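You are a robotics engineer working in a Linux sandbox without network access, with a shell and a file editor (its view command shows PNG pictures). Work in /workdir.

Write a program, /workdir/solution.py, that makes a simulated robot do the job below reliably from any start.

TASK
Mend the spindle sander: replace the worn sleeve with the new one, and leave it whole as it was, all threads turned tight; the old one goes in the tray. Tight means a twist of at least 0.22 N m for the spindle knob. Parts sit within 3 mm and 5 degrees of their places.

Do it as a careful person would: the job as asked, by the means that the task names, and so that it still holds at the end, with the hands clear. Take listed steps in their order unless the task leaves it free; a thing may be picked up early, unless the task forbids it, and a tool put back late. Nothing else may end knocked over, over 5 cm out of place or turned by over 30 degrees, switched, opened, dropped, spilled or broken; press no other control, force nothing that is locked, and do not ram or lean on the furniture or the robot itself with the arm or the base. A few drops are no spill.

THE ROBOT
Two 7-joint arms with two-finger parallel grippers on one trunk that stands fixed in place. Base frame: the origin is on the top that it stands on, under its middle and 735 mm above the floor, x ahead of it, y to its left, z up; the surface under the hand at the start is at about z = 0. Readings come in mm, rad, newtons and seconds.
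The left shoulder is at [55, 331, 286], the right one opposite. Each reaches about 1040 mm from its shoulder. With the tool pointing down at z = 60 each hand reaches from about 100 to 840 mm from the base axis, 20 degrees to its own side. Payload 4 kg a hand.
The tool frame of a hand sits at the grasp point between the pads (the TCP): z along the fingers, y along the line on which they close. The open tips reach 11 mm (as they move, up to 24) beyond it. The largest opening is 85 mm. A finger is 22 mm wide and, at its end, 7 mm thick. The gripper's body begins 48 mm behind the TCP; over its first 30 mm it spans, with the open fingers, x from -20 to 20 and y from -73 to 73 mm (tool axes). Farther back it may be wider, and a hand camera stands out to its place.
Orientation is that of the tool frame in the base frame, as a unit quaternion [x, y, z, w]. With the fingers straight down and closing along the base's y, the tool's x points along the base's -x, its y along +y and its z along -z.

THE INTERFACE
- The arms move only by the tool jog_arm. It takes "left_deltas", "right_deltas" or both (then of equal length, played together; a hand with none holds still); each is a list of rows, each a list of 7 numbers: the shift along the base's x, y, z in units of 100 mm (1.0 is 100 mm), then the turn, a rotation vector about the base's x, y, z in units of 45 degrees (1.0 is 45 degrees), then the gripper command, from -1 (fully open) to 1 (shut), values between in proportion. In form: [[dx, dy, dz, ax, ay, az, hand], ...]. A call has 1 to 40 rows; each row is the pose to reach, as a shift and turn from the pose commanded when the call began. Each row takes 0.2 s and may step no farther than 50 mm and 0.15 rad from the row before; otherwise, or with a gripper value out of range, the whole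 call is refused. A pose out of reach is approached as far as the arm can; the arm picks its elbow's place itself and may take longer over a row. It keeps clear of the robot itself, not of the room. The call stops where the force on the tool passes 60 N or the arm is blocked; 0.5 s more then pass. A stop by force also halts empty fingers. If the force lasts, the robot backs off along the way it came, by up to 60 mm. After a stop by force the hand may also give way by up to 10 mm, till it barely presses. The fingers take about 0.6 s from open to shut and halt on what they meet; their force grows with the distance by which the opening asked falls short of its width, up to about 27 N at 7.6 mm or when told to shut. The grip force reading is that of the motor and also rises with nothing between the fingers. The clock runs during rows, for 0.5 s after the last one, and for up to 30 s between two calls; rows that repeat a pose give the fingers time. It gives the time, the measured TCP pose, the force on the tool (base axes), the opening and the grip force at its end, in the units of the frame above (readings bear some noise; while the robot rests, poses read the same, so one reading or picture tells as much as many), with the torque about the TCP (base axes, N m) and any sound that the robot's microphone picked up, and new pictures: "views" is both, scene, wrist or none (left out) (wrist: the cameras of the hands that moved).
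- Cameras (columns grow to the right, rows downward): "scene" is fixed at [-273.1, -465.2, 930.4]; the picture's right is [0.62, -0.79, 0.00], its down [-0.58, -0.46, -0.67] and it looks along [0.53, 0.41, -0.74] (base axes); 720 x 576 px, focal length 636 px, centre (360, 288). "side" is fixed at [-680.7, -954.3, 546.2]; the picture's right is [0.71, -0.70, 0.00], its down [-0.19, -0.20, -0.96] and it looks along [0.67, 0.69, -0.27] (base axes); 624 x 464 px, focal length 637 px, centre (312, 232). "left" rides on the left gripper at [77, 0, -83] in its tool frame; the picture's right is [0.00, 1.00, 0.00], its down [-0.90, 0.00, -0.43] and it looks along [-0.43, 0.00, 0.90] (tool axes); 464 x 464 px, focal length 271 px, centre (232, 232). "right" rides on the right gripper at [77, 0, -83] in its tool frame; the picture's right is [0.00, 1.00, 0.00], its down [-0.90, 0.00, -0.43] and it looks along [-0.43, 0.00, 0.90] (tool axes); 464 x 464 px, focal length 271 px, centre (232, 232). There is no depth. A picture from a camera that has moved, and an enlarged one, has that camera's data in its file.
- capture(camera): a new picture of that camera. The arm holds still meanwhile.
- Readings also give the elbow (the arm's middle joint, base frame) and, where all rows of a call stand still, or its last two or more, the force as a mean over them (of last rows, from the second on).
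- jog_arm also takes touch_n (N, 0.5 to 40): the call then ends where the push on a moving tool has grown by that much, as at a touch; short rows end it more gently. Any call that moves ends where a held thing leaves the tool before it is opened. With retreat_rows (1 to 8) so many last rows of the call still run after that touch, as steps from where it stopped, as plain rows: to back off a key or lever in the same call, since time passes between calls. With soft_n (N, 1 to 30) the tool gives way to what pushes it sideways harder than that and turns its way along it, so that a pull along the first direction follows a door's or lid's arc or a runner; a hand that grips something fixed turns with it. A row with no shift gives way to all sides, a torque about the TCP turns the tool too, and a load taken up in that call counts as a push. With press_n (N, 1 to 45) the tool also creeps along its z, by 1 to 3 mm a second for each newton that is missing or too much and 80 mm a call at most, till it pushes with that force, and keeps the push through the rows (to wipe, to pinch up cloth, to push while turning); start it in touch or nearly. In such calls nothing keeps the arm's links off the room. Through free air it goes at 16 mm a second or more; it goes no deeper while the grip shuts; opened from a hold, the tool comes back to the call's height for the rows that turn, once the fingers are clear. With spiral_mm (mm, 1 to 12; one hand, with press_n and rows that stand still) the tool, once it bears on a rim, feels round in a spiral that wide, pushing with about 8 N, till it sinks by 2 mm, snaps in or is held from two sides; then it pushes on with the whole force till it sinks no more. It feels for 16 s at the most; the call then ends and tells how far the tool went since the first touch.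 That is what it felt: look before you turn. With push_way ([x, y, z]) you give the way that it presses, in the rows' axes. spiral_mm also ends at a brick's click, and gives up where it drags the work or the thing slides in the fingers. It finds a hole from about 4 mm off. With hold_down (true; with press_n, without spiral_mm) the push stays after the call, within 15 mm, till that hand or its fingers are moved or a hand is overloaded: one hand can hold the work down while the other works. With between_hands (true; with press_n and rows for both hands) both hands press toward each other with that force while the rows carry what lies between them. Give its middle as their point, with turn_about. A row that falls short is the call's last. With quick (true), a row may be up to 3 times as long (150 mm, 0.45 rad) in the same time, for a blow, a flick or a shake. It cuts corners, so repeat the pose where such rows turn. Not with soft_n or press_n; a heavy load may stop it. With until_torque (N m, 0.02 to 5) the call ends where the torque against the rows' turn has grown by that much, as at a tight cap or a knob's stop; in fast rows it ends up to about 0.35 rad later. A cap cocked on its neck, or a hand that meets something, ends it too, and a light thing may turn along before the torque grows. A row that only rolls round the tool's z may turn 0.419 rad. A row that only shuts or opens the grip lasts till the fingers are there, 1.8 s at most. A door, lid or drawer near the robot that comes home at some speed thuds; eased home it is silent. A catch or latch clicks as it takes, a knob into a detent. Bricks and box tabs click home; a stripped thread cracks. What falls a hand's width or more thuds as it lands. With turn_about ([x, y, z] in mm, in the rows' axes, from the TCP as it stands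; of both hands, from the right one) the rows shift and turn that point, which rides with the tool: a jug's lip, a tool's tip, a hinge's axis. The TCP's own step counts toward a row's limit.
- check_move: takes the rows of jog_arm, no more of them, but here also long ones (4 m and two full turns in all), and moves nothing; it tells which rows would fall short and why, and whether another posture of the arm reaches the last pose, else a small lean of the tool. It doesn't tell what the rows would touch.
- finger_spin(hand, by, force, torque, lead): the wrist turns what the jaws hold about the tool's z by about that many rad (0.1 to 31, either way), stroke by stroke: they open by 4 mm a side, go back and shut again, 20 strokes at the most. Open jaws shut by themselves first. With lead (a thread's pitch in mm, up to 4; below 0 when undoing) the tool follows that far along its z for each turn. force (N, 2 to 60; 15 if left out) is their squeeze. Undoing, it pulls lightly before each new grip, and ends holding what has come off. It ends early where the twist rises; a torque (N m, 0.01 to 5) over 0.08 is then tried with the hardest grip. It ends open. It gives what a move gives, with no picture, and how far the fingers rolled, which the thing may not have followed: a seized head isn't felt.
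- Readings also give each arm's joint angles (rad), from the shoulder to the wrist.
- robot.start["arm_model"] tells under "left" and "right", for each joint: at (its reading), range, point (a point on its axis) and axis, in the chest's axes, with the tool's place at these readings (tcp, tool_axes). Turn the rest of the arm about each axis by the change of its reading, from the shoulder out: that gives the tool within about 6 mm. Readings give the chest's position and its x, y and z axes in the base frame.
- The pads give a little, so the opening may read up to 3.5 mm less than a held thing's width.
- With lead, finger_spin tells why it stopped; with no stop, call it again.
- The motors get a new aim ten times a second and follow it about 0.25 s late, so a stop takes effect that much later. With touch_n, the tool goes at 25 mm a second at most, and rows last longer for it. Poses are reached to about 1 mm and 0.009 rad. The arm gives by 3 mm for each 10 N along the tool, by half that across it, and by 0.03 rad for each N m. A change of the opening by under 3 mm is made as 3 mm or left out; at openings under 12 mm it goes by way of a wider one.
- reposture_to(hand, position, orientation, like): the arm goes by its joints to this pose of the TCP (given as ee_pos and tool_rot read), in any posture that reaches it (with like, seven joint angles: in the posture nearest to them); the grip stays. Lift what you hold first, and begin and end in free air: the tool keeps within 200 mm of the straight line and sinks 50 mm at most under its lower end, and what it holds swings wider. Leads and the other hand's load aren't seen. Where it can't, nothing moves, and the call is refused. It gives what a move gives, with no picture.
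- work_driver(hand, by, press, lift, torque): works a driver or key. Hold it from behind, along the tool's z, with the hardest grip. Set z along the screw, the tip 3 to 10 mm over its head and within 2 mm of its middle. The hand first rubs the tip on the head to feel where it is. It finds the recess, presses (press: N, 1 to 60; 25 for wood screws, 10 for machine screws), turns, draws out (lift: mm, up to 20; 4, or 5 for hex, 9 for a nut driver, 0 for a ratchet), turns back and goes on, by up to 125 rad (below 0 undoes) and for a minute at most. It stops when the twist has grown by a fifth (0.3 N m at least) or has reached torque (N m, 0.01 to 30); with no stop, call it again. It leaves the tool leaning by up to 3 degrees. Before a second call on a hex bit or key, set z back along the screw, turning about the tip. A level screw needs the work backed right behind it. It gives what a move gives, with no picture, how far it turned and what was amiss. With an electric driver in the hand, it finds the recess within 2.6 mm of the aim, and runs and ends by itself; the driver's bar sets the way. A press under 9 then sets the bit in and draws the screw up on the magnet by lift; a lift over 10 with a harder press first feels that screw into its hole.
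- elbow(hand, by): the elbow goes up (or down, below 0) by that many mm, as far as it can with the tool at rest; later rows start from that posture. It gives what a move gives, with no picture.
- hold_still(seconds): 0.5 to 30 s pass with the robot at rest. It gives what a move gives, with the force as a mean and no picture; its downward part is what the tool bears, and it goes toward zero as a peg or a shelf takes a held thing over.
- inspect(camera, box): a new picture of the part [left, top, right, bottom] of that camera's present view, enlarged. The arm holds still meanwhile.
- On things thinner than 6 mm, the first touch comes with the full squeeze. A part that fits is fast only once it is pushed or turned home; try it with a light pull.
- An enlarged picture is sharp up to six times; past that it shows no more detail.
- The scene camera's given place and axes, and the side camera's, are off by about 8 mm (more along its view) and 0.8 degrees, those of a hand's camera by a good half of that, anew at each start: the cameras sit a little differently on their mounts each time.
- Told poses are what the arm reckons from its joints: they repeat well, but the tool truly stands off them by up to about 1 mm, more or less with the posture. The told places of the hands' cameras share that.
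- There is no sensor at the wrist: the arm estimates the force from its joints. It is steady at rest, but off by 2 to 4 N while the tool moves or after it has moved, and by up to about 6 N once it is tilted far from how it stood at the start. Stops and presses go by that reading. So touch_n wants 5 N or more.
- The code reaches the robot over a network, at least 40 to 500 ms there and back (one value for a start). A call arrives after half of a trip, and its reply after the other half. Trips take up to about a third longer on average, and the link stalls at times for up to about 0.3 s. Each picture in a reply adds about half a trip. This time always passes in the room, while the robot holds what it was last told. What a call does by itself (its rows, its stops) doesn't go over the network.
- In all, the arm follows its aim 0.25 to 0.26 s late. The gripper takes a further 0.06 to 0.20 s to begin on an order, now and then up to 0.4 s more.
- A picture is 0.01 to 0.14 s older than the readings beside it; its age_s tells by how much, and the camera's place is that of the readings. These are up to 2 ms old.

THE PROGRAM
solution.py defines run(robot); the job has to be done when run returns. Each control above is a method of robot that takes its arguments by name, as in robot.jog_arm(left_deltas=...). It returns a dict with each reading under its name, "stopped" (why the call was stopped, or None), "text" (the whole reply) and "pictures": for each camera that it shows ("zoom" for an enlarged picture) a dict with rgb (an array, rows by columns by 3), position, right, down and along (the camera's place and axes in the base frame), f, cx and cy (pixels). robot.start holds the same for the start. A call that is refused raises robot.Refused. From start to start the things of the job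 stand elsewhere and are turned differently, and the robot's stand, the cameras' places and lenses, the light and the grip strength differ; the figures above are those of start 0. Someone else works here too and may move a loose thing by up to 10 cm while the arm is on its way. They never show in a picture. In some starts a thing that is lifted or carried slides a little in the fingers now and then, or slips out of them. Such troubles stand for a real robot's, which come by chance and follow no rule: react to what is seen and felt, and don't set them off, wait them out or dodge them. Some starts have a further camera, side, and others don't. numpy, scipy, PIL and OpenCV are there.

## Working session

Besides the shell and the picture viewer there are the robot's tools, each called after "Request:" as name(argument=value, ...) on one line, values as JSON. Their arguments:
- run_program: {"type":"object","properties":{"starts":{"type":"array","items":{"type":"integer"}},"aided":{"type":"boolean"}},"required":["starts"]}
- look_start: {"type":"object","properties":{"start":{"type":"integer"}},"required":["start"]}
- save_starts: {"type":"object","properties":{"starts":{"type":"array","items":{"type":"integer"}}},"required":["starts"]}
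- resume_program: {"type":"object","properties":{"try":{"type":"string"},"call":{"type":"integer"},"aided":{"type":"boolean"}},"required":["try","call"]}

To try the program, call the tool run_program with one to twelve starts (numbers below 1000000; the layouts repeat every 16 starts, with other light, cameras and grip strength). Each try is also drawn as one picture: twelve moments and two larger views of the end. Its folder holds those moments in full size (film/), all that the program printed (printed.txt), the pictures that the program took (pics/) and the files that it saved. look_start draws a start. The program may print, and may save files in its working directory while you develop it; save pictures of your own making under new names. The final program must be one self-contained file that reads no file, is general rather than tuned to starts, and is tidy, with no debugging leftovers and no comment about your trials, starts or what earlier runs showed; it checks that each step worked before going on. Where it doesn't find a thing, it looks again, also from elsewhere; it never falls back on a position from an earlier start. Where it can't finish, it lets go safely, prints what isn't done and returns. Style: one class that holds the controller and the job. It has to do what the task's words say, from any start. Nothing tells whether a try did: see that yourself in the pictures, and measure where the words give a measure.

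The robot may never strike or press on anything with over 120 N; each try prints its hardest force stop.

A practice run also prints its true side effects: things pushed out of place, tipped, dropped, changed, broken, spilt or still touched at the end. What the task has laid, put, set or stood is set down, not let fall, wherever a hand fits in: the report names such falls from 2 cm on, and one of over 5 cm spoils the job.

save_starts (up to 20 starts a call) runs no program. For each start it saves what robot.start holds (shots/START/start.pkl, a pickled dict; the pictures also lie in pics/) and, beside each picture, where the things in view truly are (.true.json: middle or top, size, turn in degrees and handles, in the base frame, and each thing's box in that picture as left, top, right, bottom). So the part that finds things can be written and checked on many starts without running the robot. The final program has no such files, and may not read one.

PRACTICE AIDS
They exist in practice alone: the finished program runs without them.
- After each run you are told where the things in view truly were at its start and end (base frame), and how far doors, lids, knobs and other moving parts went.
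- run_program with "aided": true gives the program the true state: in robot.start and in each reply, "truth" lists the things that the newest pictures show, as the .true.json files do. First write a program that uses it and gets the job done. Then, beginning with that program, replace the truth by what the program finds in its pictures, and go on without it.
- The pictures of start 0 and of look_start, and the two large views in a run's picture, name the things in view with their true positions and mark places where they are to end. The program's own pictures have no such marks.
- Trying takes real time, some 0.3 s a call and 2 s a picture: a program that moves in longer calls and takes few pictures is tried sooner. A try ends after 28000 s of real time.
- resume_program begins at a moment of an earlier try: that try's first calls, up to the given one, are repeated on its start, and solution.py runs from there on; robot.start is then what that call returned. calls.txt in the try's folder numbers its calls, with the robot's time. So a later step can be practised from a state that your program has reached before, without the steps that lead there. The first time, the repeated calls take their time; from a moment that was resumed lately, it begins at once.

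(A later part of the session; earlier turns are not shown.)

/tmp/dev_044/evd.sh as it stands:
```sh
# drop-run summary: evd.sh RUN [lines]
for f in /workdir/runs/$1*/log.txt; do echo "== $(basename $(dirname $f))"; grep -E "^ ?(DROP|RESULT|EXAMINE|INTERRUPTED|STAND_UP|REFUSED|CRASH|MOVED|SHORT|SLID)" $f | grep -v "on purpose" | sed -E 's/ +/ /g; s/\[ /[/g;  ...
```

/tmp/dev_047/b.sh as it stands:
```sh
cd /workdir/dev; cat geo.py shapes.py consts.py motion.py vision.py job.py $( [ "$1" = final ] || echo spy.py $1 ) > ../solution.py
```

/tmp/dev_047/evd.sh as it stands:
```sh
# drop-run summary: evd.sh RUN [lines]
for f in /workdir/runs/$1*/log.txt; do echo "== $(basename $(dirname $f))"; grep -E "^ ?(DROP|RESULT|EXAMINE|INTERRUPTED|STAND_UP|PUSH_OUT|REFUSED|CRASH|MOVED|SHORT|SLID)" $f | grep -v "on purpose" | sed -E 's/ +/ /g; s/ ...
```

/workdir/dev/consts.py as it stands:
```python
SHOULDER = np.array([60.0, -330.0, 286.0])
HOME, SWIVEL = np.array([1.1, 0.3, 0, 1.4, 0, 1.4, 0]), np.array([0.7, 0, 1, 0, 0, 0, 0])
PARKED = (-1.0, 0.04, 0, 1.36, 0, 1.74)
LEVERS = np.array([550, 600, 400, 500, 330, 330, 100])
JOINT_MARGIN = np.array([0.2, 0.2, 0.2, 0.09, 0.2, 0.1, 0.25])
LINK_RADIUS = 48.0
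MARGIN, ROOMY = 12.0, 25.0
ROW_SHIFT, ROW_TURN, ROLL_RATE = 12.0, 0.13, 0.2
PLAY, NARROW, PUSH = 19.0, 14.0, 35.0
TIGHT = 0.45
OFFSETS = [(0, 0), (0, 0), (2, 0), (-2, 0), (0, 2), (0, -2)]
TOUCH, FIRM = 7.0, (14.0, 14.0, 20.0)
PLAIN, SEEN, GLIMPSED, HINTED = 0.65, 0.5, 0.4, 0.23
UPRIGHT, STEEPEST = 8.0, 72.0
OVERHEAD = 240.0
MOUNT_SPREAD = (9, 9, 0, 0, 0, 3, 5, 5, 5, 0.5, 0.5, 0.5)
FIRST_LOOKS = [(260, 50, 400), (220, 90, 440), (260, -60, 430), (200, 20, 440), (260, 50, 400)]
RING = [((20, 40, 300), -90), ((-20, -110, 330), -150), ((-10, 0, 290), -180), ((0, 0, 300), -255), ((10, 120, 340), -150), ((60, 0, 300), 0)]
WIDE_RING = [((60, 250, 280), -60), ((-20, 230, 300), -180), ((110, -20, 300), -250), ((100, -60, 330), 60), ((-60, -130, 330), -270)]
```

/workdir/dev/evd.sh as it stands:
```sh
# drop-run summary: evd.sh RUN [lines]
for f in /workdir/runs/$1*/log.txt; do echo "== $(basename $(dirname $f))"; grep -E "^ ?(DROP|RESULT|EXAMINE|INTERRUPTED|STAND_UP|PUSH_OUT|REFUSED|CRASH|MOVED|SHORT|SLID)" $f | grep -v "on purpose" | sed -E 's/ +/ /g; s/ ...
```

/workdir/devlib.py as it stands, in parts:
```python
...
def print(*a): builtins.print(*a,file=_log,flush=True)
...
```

```bash
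cd /workdir; sh dev/evd.sh 049 90
```

```text
== 049_start72
OK 43|DROP knob [-20 22 159]|EX False 0.44|EX 0.54 [180 12 48] 55 e=[707 -1217 767] tilt 55/56|PUSH knob|!the hand has no way to the knob|EX False 0.17|EX False 0.41|EX 0.51 [447 4 12] 49 e=[974 -1225 731] tilt 49/56|PUSH knob|DROP guard [100 47 60]|EX 0.76 [263 87 100] 0 e=[1 0 -0] tilt 0/0|OK 139|!the hand has no way to the knob|2  EX False 0.41|EX 0.51 [432 -125 12] 52 e=[959 -1355 731] tilt 52/56|PUSH knob|!the hand has no way to the knob|EX False 0.22|EX False 0.44|EX 0.65 [426 -167 16] 54 e=[953 -1397 735] tilt 54/56|PUSH knob|!the hand has no way to the knob|EX 0.60 [429 -150 16] 55 e=[956 -1380 735] tilt 55/56|PUSH knob|!the hand has no way to the knob|EX 0.68 [428 -151 16] 55 e=[955 -1381 735] tilt 55/56|PUSH knob|!the hand has no way to the knob|EX 0.71 [428 -151 16] 55 e=[955 -1381 735] tilt 55/56|PUSH knob|!the hand has no way to the knob|RESULT knob FAILED the hand has no way to the knob|
== 049_start73
OK 45|OK 174|DROP collar [55 -66 158]|EX 0.89 [233 58 39] 0 e=[-0 -0 0] tilt 0/0|OK 78|DROP washer [-101 -22 94]|EX 0.85 [81 122 36] 0 e=[0 0 0] tilt 0/0|OK 58|OK 36|OK 37|DROP washer [-216 -39 102]|EX 0.87 [-14 122 4] 0 e=[0 0 0] tilt 0/0|OK 62|DROP collar [-14 42 159]|EX 0.85 [212 290 7] 0 e=[0 0 0] tilt 0/180|OK 82|OK 197|OK 28|
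== 049_start74
OK 45|OK 177|DROP collar [46 -71 117]|EX 0.91 [224 5 39] 0 e=[0 -0 0] tilt 0/0|OK 74|DROP washer [-165 20 91]|EX 0.88 [24 120 4] 0 e=[0 -0 0] tilt 0/0|!the washer left the fingers|EX 0.88 [31 136 4] 0 e=[-0 -0 0] tilt 0/0|OK 101|OK 35|DROP new sleeve [-40 -109 170]|EX 0.83 [120 -91 21] 90 e=[0 -0 0] tilt 90/90|2 UP|REFUSED reposture_to it found no way there; nothing moved|2 UP|OK 276|DROP washer [-149 48 97]|EX 0.88 [44 146 4] 0 e=[0 0 0] tilt 0/0|OK 55|DROP collar [-38 -60 158]|EX 0.89 [144 36 39] 0 e=[0 -0 0] tilt 0/0|OK 59|OK 201|DROP guard [156 55 66]|EX 0.76 [315 124 68] 0 e=[-0 0 -0] tilt 0/0|OK 103|
== 049_start75
OK 44|DROP knob [-59 -58 116]|EX 0.75 [119 83 45] 0 e=[-0 -0 0] tilt 0/0|OK 236|DROP collar [-4 15 159]|EX 0.89 [167 237 39] 0 e=[-0 0 0] tilt 0/0|OK 85|DROP washer [-114 -14 159]|EX False 0.25|EX False 0.22|EX False 0.21|EX False 0.48|EX False 0.31|!the washer is nowhere to be seen|RESULT washer FAILED the washer is nowhere to be seen|
== 049_start76
OK 41|DROP knob [-60 -58 77]|EX 0.76 [119 81 45] 0 e=[-0 0 0] tilt 0/0|OK 224|DROP collar [-29 76 128]|EX 0.85 [165 213 39] 0 e=[-0 0 0] tilt 0/0|OK 63|DROP washer [-166 -26 110]|EX 0.89 [12 132 4] 0 e=[0 0 0] tilt 0/0|OK 54|OK 33|DROP new sleeve [-33 -238 135]|EX 0.66 [126 -100 37] 0 e=[0 0 0] tilt 0/0|OK 69|DROP washer [-165 -13 146]|EX 0.88 [20 137 4] 0 e=[-0 0 0] tilt 0/0|OK 54|DROP collar [-75 47 85]|EX 0.88 [118 180 39] 0 e=[0 0 0] tilt 0/0|OK 61|OK 191|DROP guard [150 54 68]|EX 0.73 [310 170 68] 0 e=[-0 0 -0] tilt 0/0|OK 114|
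== 049_start77
OK 51|DROP knob [-60 62 73]|EX 0.78 [6 80 12] 180 e=[0 -0 -0] tilt 180/180|MOVED #20 0.13 off=inf |EX 0.74 [23 172 12] 180 e=[0 -1 -0] tilt 180/180|SLID #26 [-0 0 3] [-0 9 1] err=[-7 -2 -3] tilt 170/180|UP|REFUSED reposture_to it found no way there; nothing moved|SHORT -7.7|MOVED #29 0.17 off=inf |EX 0.66 [56 143 12] 180 e=[0 -0 -0] tilt 180/180|UP|REFUSED reposture_to it found no way there; nothing moved|MOVED #39 0.69 off=5 |MOVED #40 0.50 off=4 |MOVED #41 0.68 off=7 |UP|MOVED #48 0.35 off=inf |EX 0.77 [135 98 47] 179 e=[1 -0 2] tilt 179/180|UP|REFUSED reposture_to it found no way there; nothing moved|MOVED #57 0.25 off=inf |EX 0.68 [66 124 16] 54 e=[1 -0 0] tilt 54/54|UP|OK 737|DROP collar [-14 19 159]|EX 0.85 [161 66 39] 0 e=[0 -0 0] tilt 0/0|UP|OK 121|DROP washer [-150 93 112]|EX 0.88 [42 98 4] 0 e=[0 -0 0] tilt 0/180|UP|OK 123|DROP worn sleeve [60 236 87]|EX False 0.44|EX 0.62 [311 252 43] 57 False |OK 70|DROP new sleeve [-50 -209 95]|EX 0.78 [51 -158 21] 90 False |UP|OK 173|DROP washer [-167 79 83]|EX 0.87 [29 131 4] 0 e=[0 -0 0] tilt 0/180|OK 63|DROP collar [-28 75 134]|EX 0.87 [135 122 39] 0 e=[0 -0 0] tilt 0/0|OK 73|DROP knob [-30 -38 159]|EX 0.66 [408 -100 14] 21 e=[-1 -1 1] tilt 21/180|PUSH knob|!the hand has no way to the knob|EX 0.70 [412 -102 9] 41 e=[2 -3 -3] tilt 41/180|PUSH knob|!the hand has no way to the knob|EX 0.63 [405 -97 13] 0 e=[-4 1 0] tilt 0/180|PUSH knob|OK 59|!the hand has no way to the knob|EX 0.60 [406 -98 13] 0 e=[-3 0 0] tilt 0/180|PUSH knob|!the hand has no way to the knob|EX 0.63 [411 -101 16] 54 e=[1 -2 3] tilt 54/180|PUSH knob|!the hand has no way to the knob|EX 0.66 [405 -98 13] 0 e=[-4 0 0] tilt 0/180|PUSH knob|!the hand has no way to the knob|EX 0.71 [408 -102 10] 25 e=[-2 -3 -2] tilt 25/180|PUSH knob|!the hand has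 no way to the knob|RESULT knob FAILED the hand has no way to the knob|
```

```bash
cd /workdir; cp -r dev /tmp/dev_049; sh dev/b.sh final; python3 - <<'E'
import ast,re,collections
s=open('/workdir/solution.py').read(); t=ast.parse(s)
names=[n.id for a in t.body if isinstance(a,ast.Assign) for tg in a.targets for n in ast.walk(tg) if isinstance(n,ast.Name)]
names+=[f.name for f in ast.walk(t) if isinstance(f,ast.FunctionDef)]
print('unused',[n for n in names if len(re.findall(r'\b'+n+r'\b',s))<2])
L=[len(l) for l in s.split('\n')]
print(len(L),{k:sum(x>k for x in L) for k in (100,120,125,130,135,140)})
print('no doc',[f.name for f in ast.walk(t) if isinstance(f,ast.FunctionDef) and not ast.get_docstring(f)])
E
python3 --version; python3 -m pyflakes solution.py 2>&1 | head; python3 -m black --version 2>&1 | head -1; awk 'length>120{print FILENAME":"FNR": "$0}' dev/geo.py dev/shapes.py dev/consts.py dev/motion.py dev/vision.py dev/job.py | sed 's/^dev.//' | cut -c1-60 | wc -l
```

```text
unused ['__init__']
1382 {100: 238, 120: 62, 125: 37, 130: 19, 135: 9, 140: 2}
no doc ['rotation', 'about', 'frame', 'local', 'shifted', 'turned', 'heading', 'tilt', 'circle', 'rectangle', 'rod', 'post', 'placed', 'distance', 'lattice', 'project', 'in_picture', 'sample', 'ring', 'tip_reach', 'run', '__init__', 'tool', 'angles', 'obstacles', 'arm_gaps', 'check_grip', 'set_opening', 'nudge', 'rise', 'look', 'place_sander', 'find_leaflet', 'forget', 'seat', 'close_on', 'any_way_round', 'set_aside', 'in_tray', 'put_in_tray', 'unscrew', 'screw_on', 'park_left', 'back_off', 'run', 'room', 'advance', 'grow', 'targets', 'arranged', 'misses', 'views', 'lead_in']
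Python 3.13.15
python3.13: No module named pyflakes
python3.13: No module named black
62
```

```bash
cd /workdir/dev; awk 'length>120{sub(/^ +/,""); print FILENAME":"FNR": "$0}' geo.py shapes.py consts.py motion.py vision.py job.py
```

```text
geo.py:34: return np.asarray(points, float) @ pose[..., :3, :3].swapaxes(-1, -2) + (pose[:, None] if pose.ndim > 2 else pose)[..., :3, 3]
geo.py:53: return [shifted(turned(start, turn * share, start[:3, 3]), shift * share) for share in np.arange(1, count + 1) / count]
shapes.py:4: return {"solids": [post(radius, 0, height)], "radius": radius, "height": height, "size": max(2 * radius, height), "period": 0,
shapes.py:29: ROOF = np.vstack([[[6.2, -25], [6.2, 25]], circle(20, 6, centre=(-70, 5), arc=(90, 180)), circle(20, 6, centre=(-70, -5), arc=(180, 270))])
shapes.py:34: "solids": [block(-PLATE, PLATE, -PLATE, PLATE, 0, PLATE_TOP), block(*BENCH, -60, 0), post(18.5, PLATE_TOP, DRUM_TOP),
shapes.py:35: post(6, DRUM_TOP, SPINDLE_TOP), post(26, PLATE_TOP, 36), block(PINS - 3, PINS + 3, -15, 15, 0, PIN_TOP),
shapes.py:43: "grip": (118, 50), "seat": (PINS, 0, PLATE_TOP), "entry": PIN_TOP, "radius": 36, "height": 137, "size": 137, "period": 360},
shapes.py:48: "grip": (31, 39), "seat": (0, 0, 134), "entry": SPINDLE_TOP - 1, "radius": 20, "height": 26, "size": 40, "period": 72},
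shapes.py:54: "solids": [block(-75, 75, -60, 60, 0, TRAY_FLOOR), block(-75, -69, -60, 60, 0, 35), block(69, 75, -60, 60, 0, 35),
shapes.py:60: "solids": placed(BOARD, [block(0, 309, -210, 210, -12, 0), block(0, 190, -210, 210, -70, 0)]) + [block(-10, 96, -210, 210, 0, 130)],
shapes.py:64: WHOLE = {"solids": THINGS["sander"]["solids"] + placed(frame(THINGS["guard"]["seat"]), THINGS["guard"]["solids"]) + [post(23, 36, 160)],
shapes.py:65: "edges": np.vstack([THINGS["sander"]["edges"], carried(frame(THINGS["guard"]["seat"]), THINGS["guard"]["edges"])])}
shapes.py:92: "knob": [(39, None, [(0, 0, 19), (0, 0, 15)])], "collar": [(26, None, [(0, 0, 7)]), (14, (0, 0, 1), [(0, 0, 7)])],
consts.py:18: RING = [((20, 40, 300), -90), ((-20, -110, 330), -150), ((-10, 0, 290), -180), ((0, 0, 300), -255), ((10, 120, 340), -150), ((60, 0, 300), 0)]
consts.py:19: WIDE_RING = [((60, 250, 280), -60), ((-20, 230, 300), -180), ((110, -20, 300), -250), ((100, -60, 330), 60), ((-60, -130, 330), -270)]
motion.py:24: return frame(self.reading[hand + "_ee_pos"], axes=Rotation.from_quat(self.reading[hand + "_tool_rot"]).as_matrix())
motion.py:53: step = (slopes @ np.linalg.solve(slopes.transpose(0, 2, 1) @ slopes + 1e-4 * np.eye(6), miss[..., None]))[..., 0]
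motion.py:97: better = (slack > 0) & (room > 5) & (np.abs(before - there).max(1) < 0.8) & (there[:, 5] > 0.3) & (cost < costs[todo])
motion.py:127: for height, spread, side, roll in itertools.product((0, 15, 35, 60, 90, 130, 180), (0, 30, 60), (0, 1), (0, 1)):
motion.py:142: clear = (i for i in range(len(corners) - 1, 1, -1) if np.array_equal(advance(corners[0], corners[i]), corners[i]))
motion.py:151: if self.held and (self.reading["right_width"] < max(self.span / 2, self.opening + 1.5) or "left the tool" in self.reading["text"]):
motion.py:162: orientation=Rotation.from_matrix(pose[:3, :3]).as_quat().tolist())
motion.py:175: extra, postures = self.prospects(goals, np.array([shifted(goal, lead_in(goal)) for goal in goals]), opening, **limits)
motion.py:178: repeats = sum(np.exp(-np.sum(((goals - pose)[:, :3] / (0.8, 0.8, 0.8, 30)) ** 2, (1, 2))) for pose in self.visited)
motion.py:201: turn = min(turn, turn * (1 - 2 * np.pi / max(np.linalg.norm(turn), 1e-6)), key=lambda t: np.linalg.norm(t - last))
motion.py:204: rows.append(np.r_[(pose - self.aim)[:3, 3] / 100, turn / (np.pi / 4), max(1 - 2 * self.opening / 85, -1)].tolist())
motion.py:236: clear = (room > min(room[0] - 2, 2)) & (self.solve(poses, np.tile(self.angles(), (len(poses), 1)))[1] > -0.06)
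vision.py:8: return {"image": cv2.GaussianBlur(np.sqrt(rgb), (0, 0), 0.7), "colour": np.dstack([red - green, blue - green, green]),
vision.py:23: cv2.polylines(unexplained, np.int32(project(view, camera, rows[:, :1] + rows[:, 1:2] * [[-3], [3]]).round()), False, 0, 4)
vision.py:35: return rows[in_picture(view, project(view, view["camera"], points)) & ~hidden(view["screens"], points, eye)], len(rows)
vision.py:48: contrast = np.linalg.norm(sample(view["image"], pixels + across) - sample(view["image"], pixels - across), axis=-1)
vision.py:49: colour = sample(view["likeness"], pixels - 1.3 * across) - 0.5 * sample(view["likeness"], pixels + 1.3 * across)
vision.py:107: """The points, lift over the bench, at which edges of the thing's colour crowd most, and then points round those."""
vision.py:147: seeds = [guess] + [shifted(rest, (points.min(0) + points.max(0) * (1, 1, 0)) / (2, 2, 1)) for rest in rests] + seeds
vision.py:151: return self.best_fit(name, views, seeds, 8 + 0.3 * thing["size"], (9, 9, 0, 0, 0, 9 * bool(thing["period"] or not upright)))
vision.py:163: screened = hidden(solids, point + np.c_[circle(15, 6), np.full(6, 8)], (pose @ self.mount)[:3, 3], 2.0).mean()
vision.py:170: yield from self.view_from([(up, self.place["sander"] @ frame(np.add(point, UP * up), yaw, DOWN)) for up in (0, 50)])
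vision.py:192: sander, self.mount, share = self.align(WHOLE, self.place["sander"], prepared, MOUNT_SPREAD, (14, 10, 6, 3, 2))
vision.py:210: seeds = [self.place["sander"] @ frame(spot) for spot in lattice(range(-60, 200, 80), range(-480, 481, 80), [0]) if abs(spot[1]) > 200]
vision.py:211: score, pose = self.best_fit("leaflet", [self.prepared("leaflet", view) for view in views], seeds, 44, (9, 9, 0, 0, 0, 3))
vision.py:242: views += self.view_from(self.viewpoints(points.mean(0), clear, views[0]["tool"] if views else None)) or [glimpse]
vision.py:263: """Looks for the thing near the pose, but tipped any way, as when it leans on something. Returns (score, pose)."""
job.py:10: options = [(abs(lean), pose @ frame(UP * THINGS[name]["grip"][0], yaw, DOWN @ rotation((0, np.radians(lean), 0))))
job.py:35: options.append((cost + abs(lean) / 4 + 60 * abs(y[2]) + depth / 2 + (site - pose[:3, 3]) @ z / 4, tool))
job.py:40: """The cost of righting the thing, so held, at once or halfway: the hand's lean, and more if the camera comes under it."""
job.py:46: costs.append(max(180 - tilt(tool), angle - slant + 8) + 150 * (angle - slant > STEEPEST) + 60 * underfoot + 25 * bool(costs))
job.py:84: axes = rotation(np.radians((x, y, 0))) @ frame(yaw=yaw + np.degrees(np.arctan2(way[1], way[0])))[:3, :3] @ DOWN
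job.py:89: start = self.travel([(push[0] + cost, push[1]) for push, cost in zip(pushes, costs)], NARROW, lambda tool: -60 * tool[:3, 2])
job.py:139: """Takes the thing; one that lies or is hard to get at is first stood up in the open, unless it goes to the tray."""
job.py:196: room = np.min([distance(solid, spots + height * UP) for solid in solids for height in (20, 70, 110)], 0) - radius
job.py:198: probes = np.array([frame(spot + 28 * UP, heading(sander) + yaw, DOWN) for spot in spots for yaw in range(0, 360, 90)])
job.py:209: busy = [pose[:3, 3] for other, pose in self.place.items() if other not in {"sander", "leaflet", *self.fitted}] + list(shunned)
job.py:222: return [(cost, turned(pose, UP * np.radians(yaw), pose[:3, 3])) for cost, pose in options for yaw in range(0, 360, step)]
job.py:242: """The pose of the held thing, so turned, with its footprint round the origin and it or the fingers just down."""
job.py:247: return shifted(pose, -np.r_[(foot.min(0) + foot.max(0))[:2] / 2, min(foot[:, 2].min(), fingers[:, 2].min() - 1)])
job.py:253: ways = [(0, np.eye(3)), (15, about(np.cross(grip[:3, 2], -UP), min(ROCKS_BACK[name], 180 - tilt(grip)))), (140, lying)]
job.py:261: options += [(extra + 3 * max(lean - 45, 0) + cost, pose) for cost, pose in self.handy(name, self.grounded(axes), places)]
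job.py:273: width, ways = THINGS[name]["grip"][1], self.grasps(name, frame(rest[:3, 3] * (1, 1, 0), heading(rest)))[:24:3]
job.py:275: width, ways = min(self.holds(name, rest), key=lambda hold: min((cost for cost, _ in hold[1]), default=np.inf))
job.py:280: costs[todo] = np.minimum(costs[todo], cost + self.prospects(goals, goals @ frame(-60 * UP), width + PLAY)[0])
job.py:294: options = [(np.linalg.norm(mapped(tray, spot) - SHOULDER) / 10 + np.hypot(*spot[:2]) / 4, tray @ frame(spot)) for spot in spots]
job.py:348: """The gripped knob pulls the hand to the spindle along the line of the pads; that corrects the sander's place."""
```

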